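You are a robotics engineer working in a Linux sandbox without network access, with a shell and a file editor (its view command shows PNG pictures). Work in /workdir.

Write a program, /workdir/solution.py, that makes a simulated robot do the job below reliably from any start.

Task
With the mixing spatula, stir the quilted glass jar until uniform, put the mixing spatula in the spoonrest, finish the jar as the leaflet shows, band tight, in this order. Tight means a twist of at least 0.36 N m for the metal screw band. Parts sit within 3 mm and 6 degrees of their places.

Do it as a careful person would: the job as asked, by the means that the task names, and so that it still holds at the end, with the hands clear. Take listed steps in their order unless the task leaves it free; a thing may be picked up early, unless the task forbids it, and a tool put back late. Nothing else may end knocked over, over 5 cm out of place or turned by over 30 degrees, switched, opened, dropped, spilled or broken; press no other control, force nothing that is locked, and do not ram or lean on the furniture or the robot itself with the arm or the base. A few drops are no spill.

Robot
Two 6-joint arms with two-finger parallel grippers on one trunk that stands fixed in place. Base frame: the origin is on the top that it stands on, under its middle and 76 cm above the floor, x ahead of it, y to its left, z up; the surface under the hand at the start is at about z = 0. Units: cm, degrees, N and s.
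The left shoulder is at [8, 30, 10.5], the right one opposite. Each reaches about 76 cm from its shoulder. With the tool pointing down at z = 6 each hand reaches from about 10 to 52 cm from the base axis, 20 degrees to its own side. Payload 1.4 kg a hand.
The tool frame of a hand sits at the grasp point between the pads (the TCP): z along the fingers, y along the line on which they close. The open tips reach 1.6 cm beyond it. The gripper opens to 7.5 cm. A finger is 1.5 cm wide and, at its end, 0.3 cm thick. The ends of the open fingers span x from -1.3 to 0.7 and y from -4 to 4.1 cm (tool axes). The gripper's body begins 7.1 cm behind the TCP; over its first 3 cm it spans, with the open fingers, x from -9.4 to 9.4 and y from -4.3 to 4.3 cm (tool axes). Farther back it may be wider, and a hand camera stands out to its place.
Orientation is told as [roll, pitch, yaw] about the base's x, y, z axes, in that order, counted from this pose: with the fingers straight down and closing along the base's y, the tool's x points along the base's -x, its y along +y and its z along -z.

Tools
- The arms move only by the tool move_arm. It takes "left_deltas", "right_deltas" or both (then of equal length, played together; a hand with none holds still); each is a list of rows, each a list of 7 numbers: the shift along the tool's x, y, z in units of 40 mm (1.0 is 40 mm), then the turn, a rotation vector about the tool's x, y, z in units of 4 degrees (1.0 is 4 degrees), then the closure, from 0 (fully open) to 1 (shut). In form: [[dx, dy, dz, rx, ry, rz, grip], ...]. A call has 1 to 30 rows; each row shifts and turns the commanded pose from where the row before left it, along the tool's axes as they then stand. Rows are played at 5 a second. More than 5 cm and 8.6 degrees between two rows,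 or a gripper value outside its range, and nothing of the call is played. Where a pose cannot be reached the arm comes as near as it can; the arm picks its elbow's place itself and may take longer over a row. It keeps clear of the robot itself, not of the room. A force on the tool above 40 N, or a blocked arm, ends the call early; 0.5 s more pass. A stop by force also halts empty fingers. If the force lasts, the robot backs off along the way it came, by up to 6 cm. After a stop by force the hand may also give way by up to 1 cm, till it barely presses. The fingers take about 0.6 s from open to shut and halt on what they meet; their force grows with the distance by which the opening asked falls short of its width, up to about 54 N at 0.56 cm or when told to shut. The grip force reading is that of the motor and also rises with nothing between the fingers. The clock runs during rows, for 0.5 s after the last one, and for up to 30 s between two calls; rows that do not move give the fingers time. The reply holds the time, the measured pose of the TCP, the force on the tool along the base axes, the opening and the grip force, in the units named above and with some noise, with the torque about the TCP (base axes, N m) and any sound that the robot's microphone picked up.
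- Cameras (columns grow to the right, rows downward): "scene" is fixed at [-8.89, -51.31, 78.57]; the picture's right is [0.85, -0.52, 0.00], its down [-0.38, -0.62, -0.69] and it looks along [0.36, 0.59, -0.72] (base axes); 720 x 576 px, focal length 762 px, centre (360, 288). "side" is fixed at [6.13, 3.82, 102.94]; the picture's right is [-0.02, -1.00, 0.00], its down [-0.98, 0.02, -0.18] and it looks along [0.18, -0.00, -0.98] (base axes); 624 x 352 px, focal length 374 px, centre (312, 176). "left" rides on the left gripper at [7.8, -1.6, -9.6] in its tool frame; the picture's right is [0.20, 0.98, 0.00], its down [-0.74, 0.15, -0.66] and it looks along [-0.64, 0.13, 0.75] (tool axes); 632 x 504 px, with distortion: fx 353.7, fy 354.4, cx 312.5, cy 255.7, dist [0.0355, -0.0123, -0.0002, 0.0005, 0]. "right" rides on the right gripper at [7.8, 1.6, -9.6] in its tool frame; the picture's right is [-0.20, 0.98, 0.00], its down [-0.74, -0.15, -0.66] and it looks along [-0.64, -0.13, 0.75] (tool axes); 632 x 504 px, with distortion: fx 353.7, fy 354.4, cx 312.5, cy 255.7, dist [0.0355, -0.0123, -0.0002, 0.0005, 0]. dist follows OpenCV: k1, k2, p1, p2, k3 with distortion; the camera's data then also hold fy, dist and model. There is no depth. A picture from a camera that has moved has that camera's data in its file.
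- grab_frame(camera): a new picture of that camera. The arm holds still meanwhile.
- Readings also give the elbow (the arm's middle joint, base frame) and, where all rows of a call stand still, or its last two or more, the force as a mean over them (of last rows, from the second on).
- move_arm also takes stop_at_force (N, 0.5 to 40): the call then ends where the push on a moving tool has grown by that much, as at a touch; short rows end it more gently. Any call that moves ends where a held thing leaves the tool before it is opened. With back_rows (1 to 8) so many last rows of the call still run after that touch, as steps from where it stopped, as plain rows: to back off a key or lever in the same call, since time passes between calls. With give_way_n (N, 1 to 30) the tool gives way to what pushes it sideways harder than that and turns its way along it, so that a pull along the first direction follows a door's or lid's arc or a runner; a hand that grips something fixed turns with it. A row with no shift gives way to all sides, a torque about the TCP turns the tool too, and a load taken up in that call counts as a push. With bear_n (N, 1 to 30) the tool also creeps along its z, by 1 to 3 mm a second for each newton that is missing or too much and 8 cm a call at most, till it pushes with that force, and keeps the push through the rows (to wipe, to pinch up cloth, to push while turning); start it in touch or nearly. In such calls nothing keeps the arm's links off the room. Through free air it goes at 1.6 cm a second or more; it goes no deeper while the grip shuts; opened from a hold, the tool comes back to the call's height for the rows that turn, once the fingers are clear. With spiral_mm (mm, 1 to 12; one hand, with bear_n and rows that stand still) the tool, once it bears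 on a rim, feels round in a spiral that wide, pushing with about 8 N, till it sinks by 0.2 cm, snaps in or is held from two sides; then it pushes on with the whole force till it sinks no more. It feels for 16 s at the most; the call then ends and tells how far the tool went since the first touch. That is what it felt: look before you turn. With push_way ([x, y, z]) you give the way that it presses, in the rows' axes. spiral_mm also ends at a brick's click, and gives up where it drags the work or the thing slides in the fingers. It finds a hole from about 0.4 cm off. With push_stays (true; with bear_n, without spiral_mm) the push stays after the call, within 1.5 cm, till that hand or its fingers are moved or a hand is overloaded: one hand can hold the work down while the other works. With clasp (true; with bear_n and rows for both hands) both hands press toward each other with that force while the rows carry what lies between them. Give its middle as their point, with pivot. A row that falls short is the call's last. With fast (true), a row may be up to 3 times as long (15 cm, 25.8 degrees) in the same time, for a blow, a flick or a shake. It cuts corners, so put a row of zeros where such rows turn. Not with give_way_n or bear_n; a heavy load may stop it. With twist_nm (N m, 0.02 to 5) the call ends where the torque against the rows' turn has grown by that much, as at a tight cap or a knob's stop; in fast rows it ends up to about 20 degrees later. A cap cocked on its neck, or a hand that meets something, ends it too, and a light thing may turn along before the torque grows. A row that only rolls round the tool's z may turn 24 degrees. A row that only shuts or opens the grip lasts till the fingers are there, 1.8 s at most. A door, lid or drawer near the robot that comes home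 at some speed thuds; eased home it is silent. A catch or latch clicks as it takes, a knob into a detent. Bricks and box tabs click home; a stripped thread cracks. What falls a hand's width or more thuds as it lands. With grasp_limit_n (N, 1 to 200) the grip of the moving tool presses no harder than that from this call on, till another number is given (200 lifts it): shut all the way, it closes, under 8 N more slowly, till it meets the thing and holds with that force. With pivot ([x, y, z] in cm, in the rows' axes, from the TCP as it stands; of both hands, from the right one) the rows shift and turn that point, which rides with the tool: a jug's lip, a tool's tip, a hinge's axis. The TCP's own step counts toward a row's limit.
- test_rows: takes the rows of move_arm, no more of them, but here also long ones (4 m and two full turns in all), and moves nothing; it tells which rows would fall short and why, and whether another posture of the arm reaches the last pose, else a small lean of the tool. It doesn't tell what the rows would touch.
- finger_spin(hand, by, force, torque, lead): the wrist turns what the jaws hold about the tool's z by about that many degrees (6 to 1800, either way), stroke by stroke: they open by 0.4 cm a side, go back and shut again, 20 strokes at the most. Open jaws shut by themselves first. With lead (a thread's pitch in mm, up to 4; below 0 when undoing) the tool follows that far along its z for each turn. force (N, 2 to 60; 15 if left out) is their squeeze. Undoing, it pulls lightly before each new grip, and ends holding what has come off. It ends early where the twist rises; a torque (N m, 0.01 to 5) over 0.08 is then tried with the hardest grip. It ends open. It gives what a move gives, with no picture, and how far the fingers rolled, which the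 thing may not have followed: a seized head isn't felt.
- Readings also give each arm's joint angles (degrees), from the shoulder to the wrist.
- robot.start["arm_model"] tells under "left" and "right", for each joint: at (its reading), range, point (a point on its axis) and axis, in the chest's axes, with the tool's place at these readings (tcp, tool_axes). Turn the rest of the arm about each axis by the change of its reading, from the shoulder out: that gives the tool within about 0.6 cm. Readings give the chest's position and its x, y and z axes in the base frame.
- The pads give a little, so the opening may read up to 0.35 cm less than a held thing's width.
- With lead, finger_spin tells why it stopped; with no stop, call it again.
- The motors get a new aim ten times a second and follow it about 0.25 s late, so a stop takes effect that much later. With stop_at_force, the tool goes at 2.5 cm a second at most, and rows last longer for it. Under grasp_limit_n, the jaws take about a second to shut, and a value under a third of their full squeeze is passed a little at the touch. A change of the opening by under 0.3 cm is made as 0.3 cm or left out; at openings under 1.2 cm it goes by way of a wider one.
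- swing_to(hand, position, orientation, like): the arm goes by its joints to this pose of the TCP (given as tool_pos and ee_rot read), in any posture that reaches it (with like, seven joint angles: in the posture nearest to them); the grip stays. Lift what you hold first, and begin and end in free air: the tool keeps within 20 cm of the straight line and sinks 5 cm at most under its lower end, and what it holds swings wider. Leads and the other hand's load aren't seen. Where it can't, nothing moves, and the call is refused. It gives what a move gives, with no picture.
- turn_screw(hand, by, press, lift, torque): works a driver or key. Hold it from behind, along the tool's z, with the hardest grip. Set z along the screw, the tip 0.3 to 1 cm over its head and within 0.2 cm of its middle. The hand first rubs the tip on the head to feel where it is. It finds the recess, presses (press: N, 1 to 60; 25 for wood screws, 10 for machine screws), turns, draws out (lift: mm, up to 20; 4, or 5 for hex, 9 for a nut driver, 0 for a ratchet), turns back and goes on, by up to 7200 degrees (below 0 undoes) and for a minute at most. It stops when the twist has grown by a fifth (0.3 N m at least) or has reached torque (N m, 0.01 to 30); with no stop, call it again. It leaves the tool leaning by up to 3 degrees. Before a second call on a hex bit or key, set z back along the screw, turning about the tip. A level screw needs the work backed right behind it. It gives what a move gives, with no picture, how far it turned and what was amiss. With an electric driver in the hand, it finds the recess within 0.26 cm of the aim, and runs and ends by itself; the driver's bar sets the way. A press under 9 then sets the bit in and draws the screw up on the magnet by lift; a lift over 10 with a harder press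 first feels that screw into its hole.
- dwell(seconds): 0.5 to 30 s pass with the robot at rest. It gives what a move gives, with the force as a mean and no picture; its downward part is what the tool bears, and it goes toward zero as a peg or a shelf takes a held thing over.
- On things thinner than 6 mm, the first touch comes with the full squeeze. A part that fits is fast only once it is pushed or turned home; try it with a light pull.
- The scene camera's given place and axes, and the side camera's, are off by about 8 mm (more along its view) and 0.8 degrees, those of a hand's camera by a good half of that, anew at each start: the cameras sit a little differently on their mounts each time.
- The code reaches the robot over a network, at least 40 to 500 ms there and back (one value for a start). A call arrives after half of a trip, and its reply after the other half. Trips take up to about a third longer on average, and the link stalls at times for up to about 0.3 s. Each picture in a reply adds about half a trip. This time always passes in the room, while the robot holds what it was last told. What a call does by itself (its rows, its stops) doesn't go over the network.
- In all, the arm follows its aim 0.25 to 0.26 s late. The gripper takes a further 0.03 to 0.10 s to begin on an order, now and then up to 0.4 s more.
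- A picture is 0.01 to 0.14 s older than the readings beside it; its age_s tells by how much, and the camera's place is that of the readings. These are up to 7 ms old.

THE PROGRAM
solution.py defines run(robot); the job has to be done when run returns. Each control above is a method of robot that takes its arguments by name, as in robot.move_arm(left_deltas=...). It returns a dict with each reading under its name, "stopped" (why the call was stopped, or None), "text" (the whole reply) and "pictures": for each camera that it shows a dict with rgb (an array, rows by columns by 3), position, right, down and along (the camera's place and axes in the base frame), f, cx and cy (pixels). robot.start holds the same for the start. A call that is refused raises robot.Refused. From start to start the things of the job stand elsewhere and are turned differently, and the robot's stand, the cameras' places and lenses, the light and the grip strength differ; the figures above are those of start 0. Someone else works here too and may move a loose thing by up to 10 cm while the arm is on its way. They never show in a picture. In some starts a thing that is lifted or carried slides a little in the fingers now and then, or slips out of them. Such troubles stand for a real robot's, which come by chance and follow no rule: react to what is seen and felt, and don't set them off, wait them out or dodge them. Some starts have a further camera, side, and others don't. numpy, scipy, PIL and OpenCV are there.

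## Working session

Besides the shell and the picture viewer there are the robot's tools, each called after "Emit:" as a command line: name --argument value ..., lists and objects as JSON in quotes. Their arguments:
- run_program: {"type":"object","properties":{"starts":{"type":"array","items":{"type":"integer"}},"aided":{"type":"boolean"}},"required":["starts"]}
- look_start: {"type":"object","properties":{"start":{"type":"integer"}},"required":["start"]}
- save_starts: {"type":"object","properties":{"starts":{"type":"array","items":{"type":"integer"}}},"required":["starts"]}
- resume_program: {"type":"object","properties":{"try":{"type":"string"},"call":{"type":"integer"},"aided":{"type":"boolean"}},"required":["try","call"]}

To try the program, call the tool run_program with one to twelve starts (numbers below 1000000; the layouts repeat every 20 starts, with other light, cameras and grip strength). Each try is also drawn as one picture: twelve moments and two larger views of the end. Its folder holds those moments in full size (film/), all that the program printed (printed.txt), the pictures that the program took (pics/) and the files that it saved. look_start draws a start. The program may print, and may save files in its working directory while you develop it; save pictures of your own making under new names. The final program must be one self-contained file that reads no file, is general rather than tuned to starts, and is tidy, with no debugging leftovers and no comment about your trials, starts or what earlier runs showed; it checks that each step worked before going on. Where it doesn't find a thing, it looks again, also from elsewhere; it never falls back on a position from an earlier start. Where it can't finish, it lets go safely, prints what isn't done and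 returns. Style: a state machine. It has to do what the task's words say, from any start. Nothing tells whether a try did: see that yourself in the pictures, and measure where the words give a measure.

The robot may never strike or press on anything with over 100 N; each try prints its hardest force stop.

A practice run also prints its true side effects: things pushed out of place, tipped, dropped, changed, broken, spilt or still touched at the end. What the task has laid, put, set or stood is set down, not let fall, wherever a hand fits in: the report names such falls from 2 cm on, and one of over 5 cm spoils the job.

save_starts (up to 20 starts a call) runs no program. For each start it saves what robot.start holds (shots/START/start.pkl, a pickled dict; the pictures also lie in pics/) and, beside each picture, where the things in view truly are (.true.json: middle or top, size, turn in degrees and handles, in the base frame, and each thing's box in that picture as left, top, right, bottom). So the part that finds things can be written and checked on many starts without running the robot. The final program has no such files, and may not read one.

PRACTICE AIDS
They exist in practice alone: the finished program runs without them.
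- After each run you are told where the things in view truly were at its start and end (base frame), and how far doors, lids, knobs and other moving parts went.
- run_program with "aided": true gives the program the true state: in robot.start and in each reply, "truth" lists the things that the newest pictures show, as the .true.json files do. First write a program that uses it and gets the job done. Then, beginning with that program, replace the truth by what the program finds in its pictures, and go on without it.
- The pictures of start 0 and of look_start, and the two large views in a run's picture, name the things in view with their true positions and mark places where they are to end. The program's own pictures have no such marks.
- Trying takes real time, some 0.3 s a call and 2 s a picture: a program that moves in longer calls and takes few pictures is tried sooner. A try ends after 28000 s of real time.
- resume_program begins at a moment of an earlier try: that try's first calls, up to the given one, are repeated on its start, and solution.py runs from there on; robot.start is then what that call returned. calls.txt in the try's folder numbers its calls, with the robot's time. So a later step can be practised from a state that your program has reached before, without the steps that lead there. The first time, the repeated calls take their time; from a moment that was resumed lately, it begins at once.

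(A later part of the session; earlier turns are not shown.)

Emit:
run_program --starts '[15,16,17,19,20,21,22,23,24,26,5,14]' --aided true

```text
start 15: the program ran to its end; ended at 381 s after 212 calls; force stops 0; side effects: none; picture: runs/058_start15/film.png
truly, at the start (base frame, cm): mixing spatula middle [22.6, -16.6, 0.3], turned -19.0 degrees; quilted glass jar middle [31.1, 5.1, 5.1], turned -90.0 degrees; spoonrest inside top [42.0, -7.5, 0.4], turned -90.0 degrees; flat metal lid middle [25.3, 14.9, 2.1], turned -106.0 degrees; round scrub label middle [43.4, 30.4, 3.9], turned -90.0 degrees; jar collar middle [42.2, 12.1, 1.7], turned -90.0 degrees; small wooden scoop middle [46.6, 24.0, 4.5], turned -90.0 degrees; essential oil vial middle [46.6, 18.5, 3.6], turned -90.0 degrees; metal screw band middle [28.5, 24.9, 0.8], turned -60.0 degrees; jar finishing board middle [43.0, 19.5, 2.0], turned -90.0 degrees; lid middle [33.5, 41.5, 7.5], turned -80.0 degrees; vanilla cap middle [26.0, 34.5, 9.8], turned -78.0 degrees; medium measuring spoon middle [30.9, -25.0, 0.6], turned 7.0 degrees; small measuring spoon middle [29.1, -29.9, 0.5], turned -2.0 degrees; lavender oil bottle middle [33.5, 41.5, 4.0], turned -80.0 degrees; vanilla extract bottle middle [26.0, 34.5, 5.1], turned -78.0 degrees
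truly, at the end (base frame, cm): mixing spatula middle [22.6, -16.6, 0.3], turned -19.0 degrees; quilted glass jar middle [31.1, 5.8, 5.1], turned -79.0 degrees; spoonrest inside top [42.0, -7.5, 0.4], turned -90.0 degrees; flat metal lid middle [31.1, 5.7, 10.2], turned -107.0 degrees; round scrub label middle [43.4, 30.4, 3.9], turned -90.0 degrees; jar collar middle [42.2, 12.1, 1.7], turned -90.0 degrees; small wooden scoop middle [46.6, 24.0, 4.5], turned -90.0 degrees; essential oil vial middle [46.6, 18.5, 3.6], turned -90.0 degrees; metal screw band middle [31.1, 5.8, 9.7], turned 24.0 degrees; large measuring spoon middle [31.5, -4.2, 0.9], turned 20.0 degrees; spoonrest middle [42.0, -7.5, 0.6], turned -90.0 degrees; wooden lid rest middle [25.3, 14.9, 1.0], turned -106.0 degrees; jar finishing board middle [43.0, 19.5, 2.0], turned -90.0 degrees; vanilla cap middle [26.0, 34.5, 9.8], turned -78.0 degrees; medium measuring spoon middle [30.9, -25.0, 0.6], turned 7.0 degrees; jar leaflet middle [59.4, 7.5, 13.3], turned -89.0 degrees
truly, parts that move: kitchen scale tare button slides from 0 (shut) to 2 (open) mm: -0 at the start, -0 to -0 on the way, -0 at the end
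until 212

start 16: the program ran to its end; ended at 395 s after 216 calls; force stops 5, the hardest at 46 N; side effects: scrub jar/cap is still touched; picture: runs/058_start16/film.png
truly, at the start (base frame, cm): mixing spatula middle [21.4, -16.1, 0.3], turned 4.0 degrees; quilted glass jar middle [31.1, 5.1, 5.1], turned -90.0 degrees; spoonrest inside top [42.0, -7.5, 0.4], turned -90.0 degrees; flat metal lid middle [23.2, 14.7, 2.1], turned -66.0 degrees; round scrub label middle [43.4, 30.4, 3.9], turned -90.0 degrees; jar collar middle [42.2, 12.1, 1.7], turned -90.0 degrees; small wooden scoop middle [46.6, 24.0, 4.5], turned -90.0 degrees; essential oil vial middle [46.6, 18.5, 3.6], turned -90.0 degrees; metal screw band middle [28.5, 24.9, 0.8], turned -60.0 degrees; jar finishing board middle [43.0, 19.5, 2.0], turned -90.0 degrees; lid middle [33.5, 41.5, 7.5], turned -80.0 degrees; vanilla cap middle [26.0, 34.5, 9.8], turned -78.0 degrees; medium measuring spoon middle [30.9, -25.0, 0.6], turned 7.0 degrees; small measuring spoon middle [29.1, -29.9, 0.5], turned -2.0 degrees; lavender oil bottle middle [33.5, 41.5, 4.0], turned -80.0 degrees; vanilla extract bottle middle [26.0, 34.5, 5.1], turned -78.0 degrees
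truly, at the end (base frame, cm): mixing spatula middle [21.4, -16.1, 0.3], turned 4.0 degrees; quilted glass jar middle [30.3, 29.8, 13.7], turned -128.0 degrees; spoonrest inside top [42.0, -7.5, 0.4], turned -90.0 degrees; flat metal lid middle [28.8, 29.9, 18.7], turned -109.0 degrees; round scrub label middle [43.4, 30.4, 3.9], turned -90.0 degrees; jar collar middle [42.2, 12.1, 1.7], turned -90.0 degrees; small wooden scoop middle [46.6, 24.0, 4.5], turned -90.0 degrees; essential oil vial middle [46.6, 18.5, 3.6], turned -90.0 degrees; metal screw band middle [28.8, 29.9, 18.8], turned -26.0 degrees; vanilla cap middle [26.0, 34.5, 9.8], turned -78.0 degrees; vanilla extract bottle middle [26.0, 34.5, 5.1], turned -78.0 degrees; small measuring spoon middle [29.1, -29.9, 0.5], turned -2.0 degrees; medium measuring spoon middle [30.9, -25.0, 0.6], turned 7.0 degrees; lavender oil bottle middle [33.5, 41.5, 4.0], turned -80.0 degrees; lid middle [30.0, 48.5, 7.5], turned -105.0 degrees; wooden lid rest middle [23.2, 14.7, 1.0], turned -66.0 degrees
truly, parts that move: kitchen scale tare button slides from 0 (shut) to 2 (open) mm: -0 at the start, -0 to -0 on the way, -0 at the end
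! start the band 122  the band did not go over the lid
! start the band 174  the band did not go over the lid
! centre the lid 182  the left arm stopped: stopped in row 4 (left hand): the force on the tool passed its limit at 44 N (the readings are from after the stop); the commanded pose is now the measured one
! centre the lid 190  the left arm stopped: stopped in row 3 (left hand): the force on the tool passed its limit at 42 N (the readings are from after the stop); the commanded pose is now the measured one
! centre the lid 198  the left arm stopped: stopped in row 4 (left hand): the force on the tool passed its limit at 44 N (the readings are from after the stop); the commanded pose is now the measured one
! centre the lid 206  the left arm stopped: stopped in row 4 (left hand): the force on the tool passed its limit at 42 N (the readings are from after the stop); the commanded pose is now the measured one
  the left arm stopped: stopped in row 4 (left hand): the force on the tool passed its limit at 46 N (the readings are from after the stop); the commanded pose is now the measured one
Not done: centre the lid; take the band; start the band; tighten the band; take the label; stick the label on; smooth the label; take the collar; fit the collar; seat the collar; take the scoop; stand the scoop in its ear; take the vial; stand the vial in its ear

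start 17: the program ran to its end; ended at 391 s after 211 calls; force stops 0; side effects: none; picture: runs/058_start17/film.png
truly, at the start (base frame, cm): mixing spatula middle [18.4, -19.3, 0.3], turned 0.0 degrees; quilted glass jar middle [31.1, 5.1, 5.1], turned -90.0 degrees; spoonrest inside top [42.0, -7.5, 0.4], turned -90.0 degrees; flat metal lid middle [22.0, 14.5, 2.1], turned -95.0 degrees; round scrub label middle [43.4, 30.4, 3.9], turned -90.0 degrees; jar collar middle [42.2, 12.1, 1.7], turned -90.0 degrees; small wooden scoop middle [46.6, 24.0, 4.5], turned -90.0 degrees; essential oil vial middle [46.6, 18.5, 3.6], turned -90.0 degrees; metal screw band middle [28.5, 24.9, 0.8], turned -60.0 degrees; jar finishing board middle [43.0, 19.5, 2.0], turned -90.0 degrees; lid middle [33.5, 41.5, 7.5], turned -80.0 degrees; vanilla cap middle [26.0, 34.5, 9.8], turned -78.0 degrees; medium measuring spoon middle [30.9, -25.0, 0.6], turned 7.0 degrees; small measuring spoon middle [29.1, -29.9, 0.5], turned -2.0 degrees; lavender oil bottle middle [33.5, 41.5, 4.0], turned -80.0 degrees; vanilla extract bottle middle [26.0, 34.5, 5.1], turned -78.0 degrees
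truly, at the end (base frame, cm): mixing spatula middle [18.4, -19.3, 0.3], turned 0.0 degrees; quilted glass jar middle [30.8, 5.3, 5.1], turned -89.0 degrees; spoonrest inside top [42.0, -7.5, 0.4], turned -90.0 degrees; flat metal lid middle [30.7, 5.3, 10.2], turned -95.0 degrees; round scrub label middle [43.4, 30.4, 3.9], turned -90.0 degrees; jar collar middle [42.2, 12.1, 1.7], turned -90.0 degrees; small wooden scoop middle [46.6, 24.0, 4.5], turned -90.0 degrees; essential oil vial middle [46.6, 18.5, 3.6], turned -90.0 degrees; metal screw band middle [30.8, 5.3, 9.7], turned 13.0 degrees; large measuring spoon middle [31.5, -4.2, 0.9], turned 20.0 degrees; spoonrest middle [42.0, -7.5, 0.6], turned -90.0 degrees; wooden lid rest middle [22.0, 14.5, 1.0], turned -95.0 degrees; jar finishing board middle [43.0, 19.5, 2.0], turned -90.0 degrees; vanilla cap middle [26.0, 34.5, 9.8], turned -78.0 degrees; medium measuring spoon middle [30.9, -25.0, 0.6], turned 7.0 degrees; vanilla extract bottle middle [26.0, 34.5, 5.1], turned -78.0 degrees
truly, parts that move: kitchen scale tare button slides from 0 (shut) to 2 (open) mm: -0 at the start, -0 to -0 on the way, -0 at the end
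until 211

start 19: the program ran to its end; ended at 376 s after 182 calls; force stops 0; side effects: none; picture: runs/058_start19/film.png
truly, at the start (base frame, cm): mixing spatula middle [23.8, -18.1, 0.3], turned 2.0 degrees; quilted glass jar middle [31.1, 5.1, 5.1], turned -90.0 degrees; spoonrest inside top [42.0, -7.5, 0.4], turned -90.0 degrees; flat metal lid middle [21.3, 15.6, 2.1], turned -88.0 degrees; round scrub label middle [43.4, 30.4, 3.9], turned -90.0 degrees; jar collar middle [42.2, 12.1, 1.7], turned -90.0 degrees; small wooden scoop middle [46.6, 24.0, 4.5], turned -90.0 degrees; essential oil vial middle [46.6, 18.5, 3.6], turned -90.0 degrees; metal screw band middle [28.5, 24.9, 0.8], turned -60.0 degrees; jar finishing board middle [43.0, 19.5, 2.0], turned -90.0 degrees; lid middle [33.5, 41.5, 7.5], turned -80.0 degrees; vanilla cap middle [26.0, 34.5, 9.8], turned -78.0 degrees; medium measuring spoon middle [30.9, -25.0, 0.6], turned 7.0 degrees; small measuring spoon middle [29.1, -29.9, 0.5], turned -2.0 degrees; lavender oil bottle middle [33.5, 41.5, 4.0], turned -80.0 degrees; vanilla extract bottle middle [26.0, 34.5, 5.1], turned -78.0 degrees
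truly, at the end (base frame, cm): mixing spatula middle [23.8, -18.1, 0.3], turned 2.0 degrees; quilted glass jar middle [31.1, 5.1, 5.1], turned -90.0 degrees; spoonrest inside top [42.0, -7.5, 0.4], turned -90.0 degrees; flat metal lid middle [30.5, 5.5, 10.2], turned -95.0 degrees; round scrub label middle [43.4, 30.4, 3.9], turned -90.0 degrees; jar collar middle [42.2, 12.1, 1.7], turned -90.0 degrees; small wooden scoop middle [46.6, 24.0, 4.5], turned -90.0 degrees; essential oil vial middle [46.6, 18.5, 3.6], turned -90.0 degrees; metal screw band middle [28.7, 24.6, 0.8], turned -60.0 degrees; vanilla cap middle [26.0, 34.5, 9.8], turned -78.0 degrees; vanilla extract bottle middle [26.0, 34.5, 5.1], turned -78.0 degrees; lid middle [33.5, 41.5, 7.5], turned -80.0 degrees; small measuring spoon middle [29.1, -29.9, 0.5], turned -2.0 degrees; medium measuring spoon middle [30.9, -25.0, 0.6], turned 7.0 degrees; lavender oil bottle middle [33.5, 41.5, 4.0], turned -80.0 degrees; lid middle [30.0, 48.5, 7.5], turned -105.0 degrees
truly, parts that move: kitchen scale tare button slides from 0 (shut) to 2 (open) mm: -0 at the start, -0 to -0 on the way, -0 at the end
! start the band 118  the band did not go over the lid
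! centre the lid 141  the fingers did not get down beside the lid
! centre the lid 151  the fingers did not get down beside the lid
! centre the lid 164  the fingers did not get down beside the lid
! centre the lid 175  the fingers did not get down beside the lid
Not done: centre the lid; take the band; start the band; tighten the band; take the label; stick the label on; smooth the label; take the collar; fit the collar; seat the collar; take the scoop; stand the scoop in its ear; take the vial; stand the vial in its ear

start 20: the program ran to its end; ended at 382 s after 214 calls; force stops 0; side effects: none; picture: runs/058_start20/film.png
truly, at the start (base frame, cm): mixing spatula middle [16.3, -14.1, 0.3], turned -16.0 degrees; quilted glass jar middle [31.1, 5.1, 5.1], turned -90.0 degrees; spoonrest inside top [42.0, -7.5, 0.4], turned -90.0 degrees; flat metal lid middle [21.0, 13.7, 2.1], turned -93.0 degrees; round scrub label middle [43.4, 30.4, 3.9], turned -90.0 degrees; jar collar middle [42.2, 12.1, 1.7], turned -90.0 degrees; small wooden scoop middle [46.6, 24.0, 4.5], turned -90.0 degrees; essential oil vial middle [46.6, 18.5, 3.6], turned -90.0 degrees; metal screw band middle [28.5, 24.9, 0.8], turned -60.0 degrees; jar finishing board middle [43.0, 19.5, 2.0], turned -90.0 degrees; lid middle [33.5, 41.5, 7.5], turned -80.0 degrees; vanilla cap middle [26.0, 34.5, 9.8], turned -78.0 degrees; medium measuring spoon middle [30.9, -25.0, 0.6], turned 7.0 degrees; small measuring spoon middle [29.1, -29.9, 0.5], turned -2.0 degrees; lavender oil bottle middle [33.5, 41.5, 4.0], turned -80.0 degrees; vanilla extract bottle middle [26.0, 34.5, 5.1], turned -78.0 degrees
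truly, at the end (base frame, cm): mixing spatula middle [16.3, -14.1, 0.3], turned -16.0 degrees; quilted glass jar middle [31.4, 5.6, 5.1], turned -87.0 degrees; spoonrest inside top [42.0, -7.5, 0.4], turned -90.0 degrees; flat metal lid middle [31.4, 5.7, 10.2], turned 3.0 degrees; round scrub label middle [43.4, 30.4, 3.9], turned -90.0 degrees; jar collar middle [42.2, 12.1, 1.7], turned -90.0 degrees; small wooden scoop middle [46.6, 24.0, 4.5], turned -90.0 degrees; essential oil vial middle [46.6, 18.5, 3.6], turned -90.0 degrees; metal screw band middle [31.4, 5.6, 9.7], turned -45.0 degrees; large measuring spoon middle [31.5, -4.2, 0.9], turned 20.0 degrees; spoonrest middle [42.0, -7.5, 0.6], turned -90.0 degrees; wooden lid rest middle [21.0, 13.7, 1.0], turned -93.0 degrees; jar finishing board middle [43.0, 19.5, 2.0], turned -90.0 degrees; vanilla cap middle [26.0, 34.5, 9.8], turned -78.0 degrees; medium measuring spoon middle [30.9, -25.0, 0.6], turned 7.0 degrees; vanilla extract bottle middle [26.0, 34.5, 5.1], turned -78.0 degrees
truly, parts that move: kitchen scale tare button slides from 0 (shut) to 2 (open) mm: -0 at the start, -0 to -0 on the way, -0 at the end
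until 214

start 21: the program ran to its end; ended at 403 s after 208 calls; force stops 0; side effects: none; picture: runs/058_start21/film.png
truly, at the start (base frame, cm): mixing spatula middle [25.9, -13.3, 0.3], turned -12.0 degrees; quilted glass jar middle [31.1, 5.1, 5.1], turned -90.0 degrees; spoonrest inside top [42.0, -7.5, 0.4], turned -90.0 degrees; flat metal lid middle [21.4, 16.1, 2.1], turned -90.0 degrees; round scrub label middle [43.2, 30.9, 3.9], turned -91.0 degrees; jar collar middle [41.8, 12.6, 1.7], turned -91.0 degrees; small wooden scoop middle [46.4, 24.5, 4.5], turned -91.0 degrees; essential oil vial middle [46.3, 19.0, 3.6], turned -91.0 degrees; metal screw band middle [28.5, 24.9, 0.8], turned -60.0 degrees; jar finishing board middle [42.7, 20.0, 2.0], turned -91.0 degrees; lid middle [33.5, 41.5, 7.5], turned -80.0 degrees; vanilla cap middle [26.0, 34.5, 9.8], turned -78.0 degrees; medium measuring spoon middle [30.9, -25.0, 0.6], turned 7.0 degrees; small measuring spoon middle [29.1, -29.9, 0.5], turned -2.0 degrees; lavender oil bottle middle [33.5, 41.5, 4.0], turned -80.0 degrees; vanilla extract bottle middle [26.0, 34.5, 5.1], turned -78.0 degrees
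truly, at the end (base frame, cm): mixing spatula middle [25.9, -13.3, 0.3], turned -12.0 degrees; quilted glass jar middle [30.9, 5.5, 5.1], turned -84.0 degrees; spoonrest inside top [42.0, -7.5, 0.4], turned -90.0 degrees; flat metal lid middle [30.9, 5.4, 10.2], turned -86.0 degrees; round scrub label middle [43.2, 30.9, 3.9], turned -91.0 degrees; jar collar middle [41.8, 12.6, 1.7], turned -91.0 degrees; small wooden scoop middle [46.4, 24.5, 4.5], turned -91.0 degrees; essential oil vial middle [46.3, 19.0, 3.6], turned -91.0 degrees; metal screw band middle [30.9, 5.5, 9.7], turned 104.0 degrees; large measuring spoon middle [31.5, -4.2, 0.9], turned 20.0 degrees; spoonrest middle [42.0, -7.5, 0.6], turned -90.0 degrees; wooden lid rest middle [21.4, 16.1, 1.0], turned -90.0 degrees; jar finishing board middle [42.7, 20.0, 2.0], turned -91.0 degrees; vanilla cap middle [26.0, 34.5, 9.8], turned -78.0 degrees; medium measuring spoon middle [30.9, -25.0, 0.6], turned 7.0 degrees; jar leaflet middle [59.0, 8.0, 13.3], turned -90.0 degrees
truly, parts that move: kitchen scale tare button slides from 0 (shut) to 2 (open) mm: -0 at the start, -0 to -0 on the way, -0 at the end
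until 208

start 22: the program ran to its end; ended at 433 s after 221 calls; force stops 0; side effects: none; picture: runs/058_start22/film.png
truly, at the start (base frame, cm): mixing spatula middle [17.6, -14.3, 0.3], turned -10.0 degrees; quilted glass jar middle [31.1, 5.1, 5.1], turned -90.0 degrees; spoonrest inside top [42.0, -7.5, 0.4], turned -90.0 degrees; flat metal lid middle [20.5, 13.7, 2.1], turned -82.0 degrees; round scrub label middle [43.4, 30.4, 3.9], turned -90.0 degrees; jar collar middle [42.2, 12.1, 1.7], turned -90.0 degrees; small wooden scoop middle [46.6, 24.0, 4.5], turned -90.0 degrees; essential oil vial middle [46.6, 18.5, 3.6], turned -90.0 degrees; metal screw band middle [28.5, 24.9, 0.8], turned -60.0 degrees; jar finishing board middle [43.0, 19.5, 2.0], turned -90.0 degrees; lid middle [33.5, 41.5, 7.5], turned -80.0 degrees; vanilla cap middle [26.0, 34.5, 9.8], turned -78.0 degrees; medium measuring spoon middle [30.9, -25.0, 0.6], turned 7.0 degrees; small measuring spoon middle [29.1, -29.9, 0.5], turned -2.0 degrees; lavender oil bottle middle [33.5, 41.5, 4.0], turned -80.0 degrees; vanilla extract bottle middle [26.0, 34.5, 5.1], turned -78.0 degrees
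truly, at the end (base frame, cm): mixing spatula middle [17.6, -14.3, 0.3], turned -10.0 degrees; quilted glass jar middle [30.7, 5.1, 5.1], turned -89.0 degrees; spoonrest inside top [42.0, -7.5, 0.4], turned -90.0 degrees; flat metal lid middle [30.7, 5.1, 10.2], turned 6.0 degrees; round scrub label middle [43.4, 30.4, 3.9], turned -90.0 degrees; jar collar middle [42.2, 12.1, 1.7], turned -90.0 degrees; small wooden scoop middle [46.6, 24.0, 4.5], turned -90.0 degrees; essential oil vial middle [46.6, 18.5, 3.6], turned -90.0 degrees; metal screw band middle [30.7, 5.1, 9.7], turned 4.0 degrees; large measuring spoon middle [31.5, -4.2, 0.9], turned 20.0 degrees; spoonrest middle [42.0, -7.5, 0.6], turned -90.0 degrees; wooden lid rest middle [20.5, 13.7, 1.0], turned -82.0 degrees; jar finishing board middle [43.0, 19.5, 2.0], turned -90.0 degrees; vanilla cap middle [26.0, 34.5, 9.8], turned -78.0 degrees; medium measuring spoon middle [30.9, -25.0, 0.6], turned 7.0 degrees; jar leaflet middle [59.1, 6.6, 13.3], turned -90.0 degrees
truly, parts that move: kitchen scale tare button slides from 0 (shut) to 2 (open) mm: -0 at the start, -0 to -0 on the way, -0 at the end
! centre the lid 95  the fingers did not get down beside the lid
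until 221

start 23: the program ran to its end; ended at 388 s after 204 calls; force stops 0; side effects: none; picture: runs/058_start23/film.png
truly, at the start (base frame, cm): mixing spatula middle [28.2, -18.2, 0.3], turned 1.0 degrees; quilted glass jar middle [31.1, 5.1, 5.1], turned -90.0 degrees; spoonrest inside top [42.0, -7.5, 0.4], turned -90.0 degrees; flat metal lid middle [22.7, 14.5, 2.1], turned -71.0 degrees; round scrub label middle [43.4, 30.4, 3.9], turned -90.0 degrees; jar collar middle [42.2, 12.1, 1.7], turned -90.0 degrees; small wooden scoop middle [46.6, 24.0, 4.5], turned -90.0 degrees; essential oil vial middle [46.6, 18.5, 3.6], turned -90.0 degrees; metal screw band middle [28.5, 24.9, 0.8], turned -60.0 degrees; jar finishing board middle [43.0, 19.5, 2.0], turned -90.0 degrees; lid middle [33.5, 41.5, 7.5], turned -80.0 degrees; vanilla cap middle [26.0, 34.5, 9.8], turned -78.0 degrees; medium measuring spoon middle [30.9, -25.0, 0.6], turned 7.0 degrees; small measuring spoon middle [29.1, -29.9, 0.5], turned -2.0 degrees; lavender oil bottle middle [33.5, 41.5, 4.0], turned -80.0 degrees; vanilla extract bottle middle [26.0, 34.5, 5.1], turned -78.0 degrees
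truly, at the end (base frame, cm): mixing spatula middle [28.2, -18.2, 0.3], turned 1.0 degrees; quilted glass jar middle [31.1, 5.6, 5.1], turned -87.0 degrees; spoonrest inside top [42.0, -7.5, 0.4], turned -90.0 degrees; flat metal lid middle [31.1, 5.5, 10.2], turned -63.0 degrees; round scrub label middle [43.4, 30.4, 3.9], turned -90.0 degrees; jar collar middle [42.2, 12.1, 1.7], turned -90.0 degrees; small wooden scoop middle [46.6, 24.0, 4.5], turned -90.0 degrees; essential oil vial middle [46.6, 18.5, 3.6], turned -90.0 degrees; metal screw band middle [31.1, 5.6, 9.7], turned 23.0 degrees; large measuring spoon middle [31.5, -4.2, 0.9], turned 20.0 degrees; spoonrest middle [42.0, -7.5, 0.6], turned -90.0 degrees; wooden lid rest middle [22.7, 14.5, 1.0], turned -71.0 degrees; jar finishing board middle [43.0, 19.5, 2.0], turned -90.0 degrees; vanilla cap middle [26.0, 34.5, 9.8], turned -78.0 degrees; medium measuring spoon middle [30.9, -25.0, 0.6], turned 7.0 degrees; jar leaflet middle [59.6, 7.1, 13.3], turned -91.0 degrees
truly, parts that move: kitchen scale tare button slides from 0 (shut) to 2 (open) mm: -0 at the start, -0 to -0 on the way, -0 at the end
until 204

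start 24: the program ran to its end; ended at 353 s after 203 calls; force stops 0; side effects: none; picture: runs/058_start24/film.png
truly, at the start (base frame, cm): mixing spatula middle [27.0, -16.6, 0.3], turned -18.0 degrees; quilted glass jar middle [31.1, 5.1, 5.1], turned -90.0 degrees; spoonrest inside top [42.0, -7.5, 0.4], turned -90.0 degrees; flat metal lid middle [21.3, 15.0, 2.1], turned -87.0 degrees; round scrub label middle [43.4, 30.4, 3.9], turned -90.0 degrees; jar collar middle [42.2, 12.1, 1.7], turned -90.0 degrees; small wooden scoop middle [46.6, 24.0, 4.5], turned -90.0 degrees; essential oil vial middle [46.6, 18.5, 3.6], turned -90.0 degrees; metal screw band middle [28.5, 24.9, 0.8], turned -60.0 degrees; jar finishing board middle [43.0, 19.5, 2.0], turned -90.0 degrees; lid middle [33.5, 41.5, 7.5], turned -80.0 degrees; vanilla cap middle [26.0, 34.5, 9.8], turned -78.0 degrees; medium measuring spoon middle [30.9, -25.0, 0.6], turned 7.0 degrees; small measuring spoon middle [29.1, -29.9, 0.5], turned -2.0 degrees; lavender oil bottle middle [33.5, 41.5, 4.0], turned -80.0 degrees; vanilla extract bottle middle [26.0, 34.5, 5.1], turned -78.0 degrees
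truly, at the end (base frame, cm): mixing spatula middle [27.0, -16.6, 0.3], turned -18.0 degrees; quilted glass jar middle [30.6, 5.6, 5.1], turned -81.0 degrees; spoonrest inside top [42.0, -7.5, 0.4], turned -90.0 degrees; flat metal lid middle [30.6, 5.6, 10.2], turned -68.0 degrees; round scrub label middle [43.4, 30.4, 3.9], turned -90.0 degrees; jar collar middle [42.2, 12.1, 1.7], turned -90.0 degrees; small wooden scoop middle [46.6, 24.0, 4.5], turned -90.0 degrees; essential oil vial middle [46.6, 18.5, 3.6], turned -90.0 degrees; metal screw band middle [30.6, 5.6, 9.7], turned 118.0 degrees; large measuring spoon middle [31.5, -4.2, 0.9], turned 20.0 degrees; spoonrest middle [42.0, -7.5, 0.6], turned -90.0 degrees; wooden lid rest middle [21.3, 15.0, 1.0], turned -87.0 degrees; jar finishing board middle [43.0, 19.5, 2.0], turned -90.0 degrees; vanilla cap middle [26.0, 34.5, 9.8], turned -78.0 degrees; medium measuring spoon middle [30.9, -25.0, 0.6], turned 7.0 degrees; vanilla extract bottle middle [26.0, 34.5, 5.1], turned -78.0 degrees
truly, parts that move: kitchen scale tare button slides from 0 (shut) to 2 (open) mm: -0 at the start, -0 to -0 on the way, -0 at the end
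until 203

start 26: the program ran to its end; ended at 362 s after 207 calls; force stops 0; side effects: none; picture: runs/058_start26/film.png
truly, at the start (base frame, cm): mixing spatula middle [26.5, -16.3, 0.3], turned -25.0 degrees; quilted glass jar middle [31.1, 5.1, 5.1], turned -90.0 degrees; spoonrest inside top [42.0, -7.5, 0.4], turned -90.0 degrees; flat metal lid middle [23.9, 15.5, 2.1], turned -83.0 degrees; round scrub label middle [43.4, 30.4, 3.9], turned -90.0 degrees; jar collar middle [42.2, 12.1, 1.7], turned -90.0 degrees; small wooden scoop middle [46.6, 24.0, 4.5], turned -90.0 degrees; essential oil vial middle [46.6, 18.5, 3.6], turned -90.0 degrees; metal screw band middle [28.5, 24.9, 0.8], turned -60.0 degrees; jar finishing board middle [43.0, 19.5, 2.0], turned -90.0 degrees; lid middle [33.5, 41.5, 7.5], turned -80.0 degrees; vanilla cap middle [26.0, 34.5, 9.8], turned -78.0 degrees; medium measuring spoon middle [30.9, -25.0, 0.6], turned 7.0 degrees; small measuring spoon middle [29.1, -29.9, 0.5], turned -2.0 degrees; lavender oil bottle middle [33.5, 41.5, 4.0], turned -80.0 degrees; vanilla extract bottle middle [26.0, 34.5, 5.1], turned -78.0 degrees
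truly, at the end (base frame, cm): mixing spatula middle [26.5, -16.3, 0.3], turned -25.0 degrees; quilted glass jar middle [30.8, 5.6, 5.1], turned -84.0 degrees; spoonrest inside top [42.0, -7.5, 0.4], turned -90.0 degrees; flat metal lid middle [30.8, 5.6, 10.2], turned -69.0 degrees; round scrub label middle [43.4, 30.4, 3.9], turned -90.0 degrees; jar collar middle [42.2, 12.1, 1.7], turned -90.0 degrees; small wooden scoop middle [46.6, 24.0, 4.5], turned -90.0 degrees; essential oil vial middle [46.6, 18.5, 3.6], turned -90.0 degrees; metal screw band middle [30.8, 5.6, 9.7], turned -46.0 degrees; large measuring spoon middle [31.5, -4.2, 0.9], turned 20.0 degrees; spoonrest middle [42.0, -7.5, 0.6], turned -90.0 degrees; wooden lid rest middle [23.9, 15.5, 1.0], turned -83.0 degrees; jar finishing board middle [43.0, 19.5, 2.0], turned -90.0 degrees; vanilla cap middle [26.0, 34.5, 9.8], turned -78.0 degrees; medium measuring spoon middle [30.9, -25.0, 0.6], turned 7.0 degrees; vanilla extract bottle middle [26.0, 34.5, 5.1], turned -78.0 degrees
truly, parts that move: kitchen scale tare button slides from 0 (shut) to 2 (open) mm: -0 at the start, -0 to -0 on the way, -0 at the end
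until 207

start 5: the program ran to its end; ended at 424 s after 210 calls; force stops 0; side effects: none; picture: runs/058_start5/film.png
truly, at the start (base frame, cm): mixing spatula middle [17.8, -17.6, 0.3], turned -2.0 degrees; quilted glass jar middle [31.1, 5.1, 5.1], turned -90.0 degrees; spoonrest inside top [42.0, -7.5, 0.4], turned -90.0 degrees; flat metal lid middle [24.4, 15.5, 2.1], turned -77.0 degrees; round scrub label middle [43.4, 30.4, 3.9], turned -90.0 degrees; jar collar middle [42.2, 12.1, 1.7], turned -90.0 degrees; small wooden scoop middle [46.6, 24.0, 4.5], turned -90.0 degrees; essential oil vial middle [46.6, 18.5, 3.6], turned -90.0 degrees; metal screw band middle [28.5, 24.9, 0.8], turned -60.0 degrees; jar finishing board middle [43.0, 19.5, 2.0], turned -90.0 degrees; lid middle [33.5, 41.5, 7.5], turned -80.0 degrees; vanilla cap middle [26.0, 34.5, 9.8], turned -78.0 degrees; medium measuring spoon middle [30.9, -25.0, 0.6], turned 7.0 degrees; small measuring spoon middle [29.1, -29.9, 0.5], turned -2.0 degrees; lavender oil bottle middle [33.5, 41.5, 4.0], turned -80.0 degrees; vanilla extract bottle middle [26.0, 34.5, 5.1], turned -78.0 degrees
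truly, at the end (base frame, cm): mixing spatula middle [17.8, -17.6, 0.3], turned -2.0 degrees; quilted glass jar middle [30.8, 5.5, 5.1], turned -85.0 degrees; spoonrest inside top [42.0, -7.5, 0.4], turned -90.0 degrees; flat metal lid middle [30.7, 5.6, 10.2], turned -67.0 degrees; round scrub label middle [43.4, 30.4, 3.9], turned -90.0 degrees; jar collar middle [42.2, 12.1, 1.7], turned -90.0 degrees; small wooden scoop middle [46.6, 24.0, 4.5], turned -90.0 degrees; essential oil vial middle [46.6, 18.5, 3.6], turned -90.0 degrees; metal screw band middle [30.8, 5.5, 9.7], turned -46.0 degrees; large measuring spoon middle [31.5, -4.2, 0.9], turned 20.0 degrees; spoonrest middle [42.0, -7.5, 0.6], turned -90.0 degrees; wooden lid rest middle [24.4, 15.5, 1.0], turned -77.0 degrees; jar finishing board middle [43.0, 19.5, 2.0], turned -90.0 degrees; vanilla cap middle [26.0, 34.5, 9.8], turned -78.0 degrees; medium measuring spoon middle [30.9, -25.0, 0.6], turned 7.0 degrees; vanilla extract bottle middle [26.0, 34.5, 5.1], turned -78.0 degrees
truly, parts that move: kitchen scale tare button slides from 0 (shut) to 2 (open) mm: -0 at the start, -0 to -0 on the way, -0 at the end
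until 210

start 14: the program ran to its end; ended at 370 s after 204 calls; force stops 0; side effects: none; picture: runs/058_start14/film.png
truly, at the start (base frame, cm): mixing spatula middle [14.2, -15.1, 0.3], turned 22.0 degrees; quilted glass jar middle [31.1, 5.1, 5.1], turned -90.0 degrees; spoonrest inside top [42.0, -7.5, 0.4], turned -90.0 degrees; flat metal lid middle [20.1, 19.4, 2.1], turned -91.0 degrees; round scrub label middle [43.4, 30.4, 3.9], turned -90.0 degrees; jar collar middle [42.2, 12.1, 1.7], turned -90.0 degrees; small wooden scoop middle [46.6, 24.0, 4.5], turned -90.0 degrees; essential oil vial middle [46.6, 18.5, 3.6], turned -90.0 degrees; metal screw band middle [28.5, 24.9, 0.8], turned -60.0 degrees; jar finishing board middle [43.0, 19.5, 2.0], turned -90.0 degrees; lid middle [33.5, 41.5, 7.5], turned -80.0 degrees; vanilla cap middle [26.0, 34.5, 9.8], turned -78.0 degrees; medium measuring spoon middle [30.9, -25.0, 0.6], turned 7.0 degrees; small measuring spoon middle [29.1, -29.9, 0.5], turned -2.0 degrees; lavender oil bottle middle [33.5, 41.5, 4.0], turned -80.0 degrees; vanilla extract bottle middle [26.0, 34.5, 5.1], turned -78.0 degrees
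truly, at the end (base frame, cm): mixing spatula middle [14.2, -15.1, 0.3], turned 22.0 degrees; quilted glass jar middle [31.6, 5.8, 5.1], turned -72.0 degrees; spoonrest inside top [42.0, -7.5, 0.4], turned -90.0 degrees; flat metal lid middle [31.5, 5.7, 10.2], turned -80.0 degrees; round scrub label middle [43.4, 30.4, 3.9], turned -90.0 degrees; jar collar middle [42.2, 12.1, 1.7], turned -90.0 degrees; small wooden scoop middle [46.6, 24.0, 4.5], turned -90.0 degrees; essential oil vial middle [46.6, 18.5, 3.6], turned -90.0 degrees; metal screw band middle [31.6, 5.8, 9.7], turned 41.0 degrees; large measuring spoon middle [31.5, -4.2, 0.9], turned 20.0 degrees; spoonrest middle [42.0, -7.5, 0.6], turned -90.0 degrees; wooden lid rest middle [20.1, 19.4, 1.0], turned -91.0 degrees; jar finishing board middle [43.0, 19.5, 2.0], turned -90.0 degrees; vanilla cap middle [26.0, 34.5, 9.8], turned -78.0 degrees; medium measuring spoon middle [30.9, -25.0, 0.6], turned 7.0 degrees; jar leaflet middle [59.7, 7.8, 13.3], turned -91.0 degrees
until 204
```

```bash
cd /workdir; cat > lg.sh <<'E'
#!/bin/bash
# lg.sh run from to
grep -v '^#\|find' runs/$1/log.txt | sed -n "/== $2/,/== $3/p" | sed -E 's/ t [0-9.]+ [0-9:]+$//; s/ +/ /g; s/, / /g' | cut -c1-${4:-110}
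E
chmod +x lg.sh; for s in 15 16 17 19 20 21 22 23 24 26 5 14; do echo -n "$s: $(grep variant runs/058_start$s/log.txt) $(grep ' hook' runs/058_start$s/log.txt | awk '{printf "%s ",$3}') jar: "; grep twist_band runs/058_start$s/log.txt | sed -E 's/.*twist_band [0-9]+ ([0-9.]+).*jar (-?[0-9]+).*/\2(\1)/' | tr '\n' ' '; echo; done; ./lg.sh 058_start16 'lay the lid' 'xx' | head -62
```

```text
15: variant start 0 offset True 0.63  jar: -83(0.10) -83(0.10) -83(0.10) -83(0.10) -82(0.10) -83(0.58) 
16: variant start 8 offset False 0.45 0.47  jar: 
17: variant start 8 offset False 0.61  jar: -93(0.08) -93(0.08) -93(0.09) -93(0.10) -93(0.10) -93(0.69) 
19: variant start 8 offset False -0.27  jar: 
20: variant start 8 offset True 0.62  jar: -90(0.10) -90(0.10) -90(0.10) -90(0.10) -90(0.10) -91(0.72) 
21: variant start 8 offset False 0.7  jar: -87(0.08) -87(0.10) -87(0.10) -87(0.10) -87(0.10) -88(0.67) 
22: variant start 8 offset True 0.77  jar: -93(0.10) -93(0.10) -93(0.10) -93(0.10) -92(0.10) -93(0.55) 
23: variant start 0 offset False 0.62  jar: -90(0.08) -91(0.08) -90(0.11) -90(0.11) -90(0.11) -91(0.59) 
24: variant start 0 offset False 0.61  jar: -85(0.09) -84(0.09) -85(0.09) -84(0.10) -84(0.10) -85(0.57) 
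26: variant start 0 offset True 0.57  jar: -88(0.10) -88(0.10) -88(0.10) -88(0.10) -88(0.11) -88(0.56) 
5: variant start 0 offset False 0.59  jar: -89(0.11) -88(0.12) -88(0.12) -88(0.12) -88(0.12) -89(0.75) 
14: variant start 0 offset False 0.69  jar: -76(0.09) -76(0.09) -75(0.10) -75(0.10) -75(0.10) -76(0.59) 
== lay the lid on call 72
 fit 23 lid _held ['l74'] [34.65 11.84 12.71] y0 t1 q0.85 d0.11 T [33.8 11.6 13.3] 1
 fit 24 jar ['l74'] [31.75 5.28 -0.75] y0 t0 q0.57 d0.39 T [31.1 5.1 5.1] 
 land 80 [0.01 0.04 0.18]
 shut 82 6.7 [-0.7 0.4 -0.2]
 ~ 83 lid [30.8 5.1 10.2] y-64 t0
 open 83 (7.5,) 7.51 [30.8 5.1 10.2]
 fit 25 lid ['l85'] [31.75 5.36 9.62] y1 t0 q0.79 d0.10 T [30.8 5.1 10.2] 
== centre the lid call 86
 fit 26 lid ['l88'] [31.81 5.33 9.57] y1 t0 q0.73 d0.09 T [30.8 5.1 10.2] 
 land 90 [-0.02 0.08 0.06]
 open 91 (6.82,) 6.81 [30.8 5.1 10.2]
 open 93 (7.5,) 7.51 [30.8 5.1 10.2]
 fit 27 lid ['l96'] [31.72 5.23 9.58] y1 t0 q0.57 d0.14 T [30.8 5.1 10.2] 
 land 99 [ 0.03 -0.05 0.13]
 open 100 (6.82,) 6.81 [31.0 5.1 10.2]
 open 102 (7.5,) 7.51 [31.0 5.1 10.2]
 fit 28 lid ['l104'] [31.9 5.25 9.59] y1 t0 q0.54 d0.18 T [31.0 5.1 10.2] 
== take the band call 105
 fit 29 band ['l108'] [28.94 25. -0.46] y-30 t0 q0.60 d0.25 T [28.5 24.9 0.8] 
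 fit 30 band ['l110'] [28.89 25. -0.47] y-30 t0 q0.59 d0.06 T [28.5 24.9 0.8] 
 land 113 [-0.11 0.03 -0.06]
 shut 115 7.18 [ 1.1 -0.5 0.1]
== start the band call 116
 fit 31 band _held ['l118'] [31.12 12.04 12.1 ] y41 t3 q0.59 d0.06 T [30.4 11.9 13.4] 1
 fit 32 lid ['l118'] [31.88 5.35 9.89] y1 t0 q0.75 d0.29 T [31.0 5.1 10.2] 
 ~ 121 lid [31.1 5.3 10.2] y-64 t0
 hook 122 0.45
!! start the band 122 the band did not go over the lid
== centre the lid call 127
 land 132 [ 0.29 -0.1 0.56]
 shut 134 7.22 [-0.4 -0.3 1.7]
 ~ 135 band [28.8 24.8 0.8] y-58 t0
 open 135 (7.5,) 7.51 [31.1 5.3 10.2]
 fit 33 band ['l137'] [29.13 24.89 -0.44] y-30 t0 q0.60 d0.27 T [28.8 24.7 0.8] 
 fit 34 lid ['l139'] [32.03 5.49 9.65] y1 t0 q0.77 d0.21 T [31.1 5.3 10.2] 
 land 141 [0.02 0.02 0.15]
 open 142 (6.82,) 6.81 [31.1 5.2 10.2]
 open 144 (7.5,) 7.51 [31.1 5.2 10.2]
 fit 35 lid ['l147'] [31.99 5.36 9.62] y1 t0 q0.52 d0.14 T [31.1 5.2 10.2] 
 land 150 [-0. 0.02 0.15]
 open 151 (6.82,) 6.81 [31.1 5.2 10.2]
 open 153 (7.5,) 7.51 [31.1 5.2 10.2]
 fit 36 lid ['l155'] [32.02 5.35 9.63] y1 t0 q0.52 d0.03 T [31.1 5.2 10.2] 
== take the band call 156
 fit 37 band ['l159'] [29.22 24.87 -0.47] y-30 t0 q0.62 d0.09 T [28.8 24.7 0.8] 
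 fit 38 band ['l161'] [29.18 24.9 -0.47] y-30 t0 q0.60 d0.05 T [28.8 24.7 0.8] 
 land 164 [0.05 0. 0.07]
 shut 166 7.18 [ 0.9 -0.6 -0. ]
== start the band call 167
 fit 39 band _held ['l170'] [31.33 12.48 12.29] y42 t1 q0.61 d0.11 T [30.6 12.4 13.6] 1
 fit 40 lid ['l170'] [31.93 5.35 9.88] y1 t0 q0.73 d0.28 T [31.1 5.2 10.2] 
 ~ 173 jar [30.8 4.9 5.3] y-89 t5
 ~ 173 lid [30.4 4.7 10.4] y-69 t5
 hook 174 0.47
!! start the band 174 the band did not go over the lid
 ~ 177 jar [30.7 4.9 8.6] y-89 t4
 ~ 177 lid [30.5 4.7 13.7] y-69 t4
== centre the lid call 179
 ~ 180 jar [29.9 24.1 5.1] y-161 t0
 ~ 180 lid [29.9 24.1 10.2] y-141 t0
 ~ 181 jar [29.2 24.2 5.1] y-161 t1
```

```bash
cd /workdir && ./lg.sh 058_start19 'lay the lid' 'xx' | grep -v 'band \[.l'| head -64
```

```text
== lay the lid on call 71
 fit 23 lid _held ['l73'] [33.3 11.38 12.78] y-1 t1 q0.89 d0.04 T [34.1 11.4 13.0] 1
 fit 24 jar ['l73'] [30.06 5.1 -0.43] y0 t0 q0.70 d0.43 T [31.1 5.1 5.1] 
 land 76 [-0.06 0.03 0.17]
 shut 78 6.68 [0.2 0. 1.2]
 ~ 79 lid [30.9 5.5 10.2] y-90 t0
 open 79 (7.5,) 7.5 [30.9 5.5 10.2]
 fit 25 lid ['l81'] [29.98 5.37 10.06] y-1 t0 q0.78 d0.34 T [30.9 5.5 10.2] 
== centre the lid call 82
 fit 26 lid ['l84'] [30.03 5.39 10.08] y-1 t0 q0.81 d0.06 T [30.9 5.5 10.2] 
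 land 86 [-0.22 0.16 -0.11]
 ~ 87 lid [30.8 5.4 10.4] y-91 t3
 open 87 (6.82,) 6.81 [30.8 5.4 10.4]
 ~ 89 lid [30.8 5.7 10.2] y-91 t0
 open 89 (7.5,) 7.5 [30.8 5.7 10.2]
 fit 27 lid ['l92'] [29.8 5.47 10.05] y-1 t0 q0.68 d0.24 T [30.8 5.7 10.2] 
 land 95 [-0.02 0.08 -0.02]
 open 96 (6.82,) 6.81 [30.9 5.7 10.2]
 open 98 (7.5,) 7.5 [31.0 5.7 10.2]
 fit 28 lid ['l100'] [29.99 5.49 10.02] y-1 t0 q0.70 d0.20 T [31.0 5.7 10.2] 
== take the band call 101
 land 109 [-0.1 -0. -0.08]
 shut 111 7.18 [ 0.8 -0.5 0.2]
== start the band call 112
 fit 31 band _held ['l114'] [29.36 12.47 12.74] y40 t0 q0.73 d0.15 T [30.2 12.7 13.6] 1
 fit 32 lid ['l114'] [30.06 5.56 10.1 ] y-1 t0 q0.75 d0.10 T [31.0 5.7 10.2] 
 ~ 117 lid [31.3 5.7 10.3] y-91 t3
 hook 118 -0.27
!! start the band 118 the band did not go over the lid
 ~ 121 lid [31.2 5.8 10.2] y-91 t0
== centre the lid call 123
 land 130 [ 0.1 -0.11 0.44]
 shut 132 7.24 [-0.4 0.2 0.7]
 ~ 133 band [28.7 24.6 0.8] y-59 t0
 open 133 (7.5,) 7.5 [31.2 5.8 10.2]
 fit 34 lid ['l137'] [30.25 5.72 10.07] y-1 t0 q0.76 d0.25 T [31.2 5.8 10.2] 
 ~ 141 lid [31. 5.4 10.3] y-91 t2
 land 141 [-0.13 -0.29 0.98]
!! centre the lid 141 the fingers did not get down beside the lid
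== centre the lid call 146
 fit 35 lid ['l148'] [30.06 5.5 10.07] y-1 t0 q0.82 d0.29 T [30.9 5.6 10.2] 
 ~ 151 jar [31.1 4.9 5.2] y-90 t3
 ~ 151 lid [30.9 5.1 10.3] y-91 t3
 land 151 [-0.08 -0.3 0.94]
!! centre the lid 151 the fingers did not get down beside the lid
 ~ 154 jar [31.1 5.1 5.1] y-90 t0
 ~ 154 lid [30.2 5.8 10.2] y-93 t0
== centre the lid call 156
 fit 36 lid ['l158'] [29.3 5.73 10.09] y-1 t0 q0.83 d0.80 T [30.2 5.8 10.2] 
 ~ 160 lid [30.6 5.6 10.2] y-94 t0
 fit 37 lid ['l162'] [29.75 5.52 10.09] y-1 t0 q0.78 d0.51 T [30.6 5.6 10.2] 
 ~ 164 lid [30.6 5.3 10.3] y-94 t2
 land 164 [-0.09 -0.27 0.94]
!! centre the lid 164 the fingers did not get down beside the lid
 ~ 167 lid [30.4 5.5 10.2] y-95 t0
== centre the lid call 169
 fit 38 lid ['l171'] [29.58 5.39 10.04] y-1 t0 q0.82 d0.21 T [30.4 5.5 10.2] 
 ~ 175 lid [30.4 5.1 10.3] y-95 t2
 land 175 [-0.09 -0.25 0.98]
!! centre the lid 175 the fingers did not get down beside the lid
 ~ 178 lid [30.5 5.5 10.2] y-95 t0
end call 182 t 376.3 08:15:42 support [np.int64(2533) np.int64(2191)]
```

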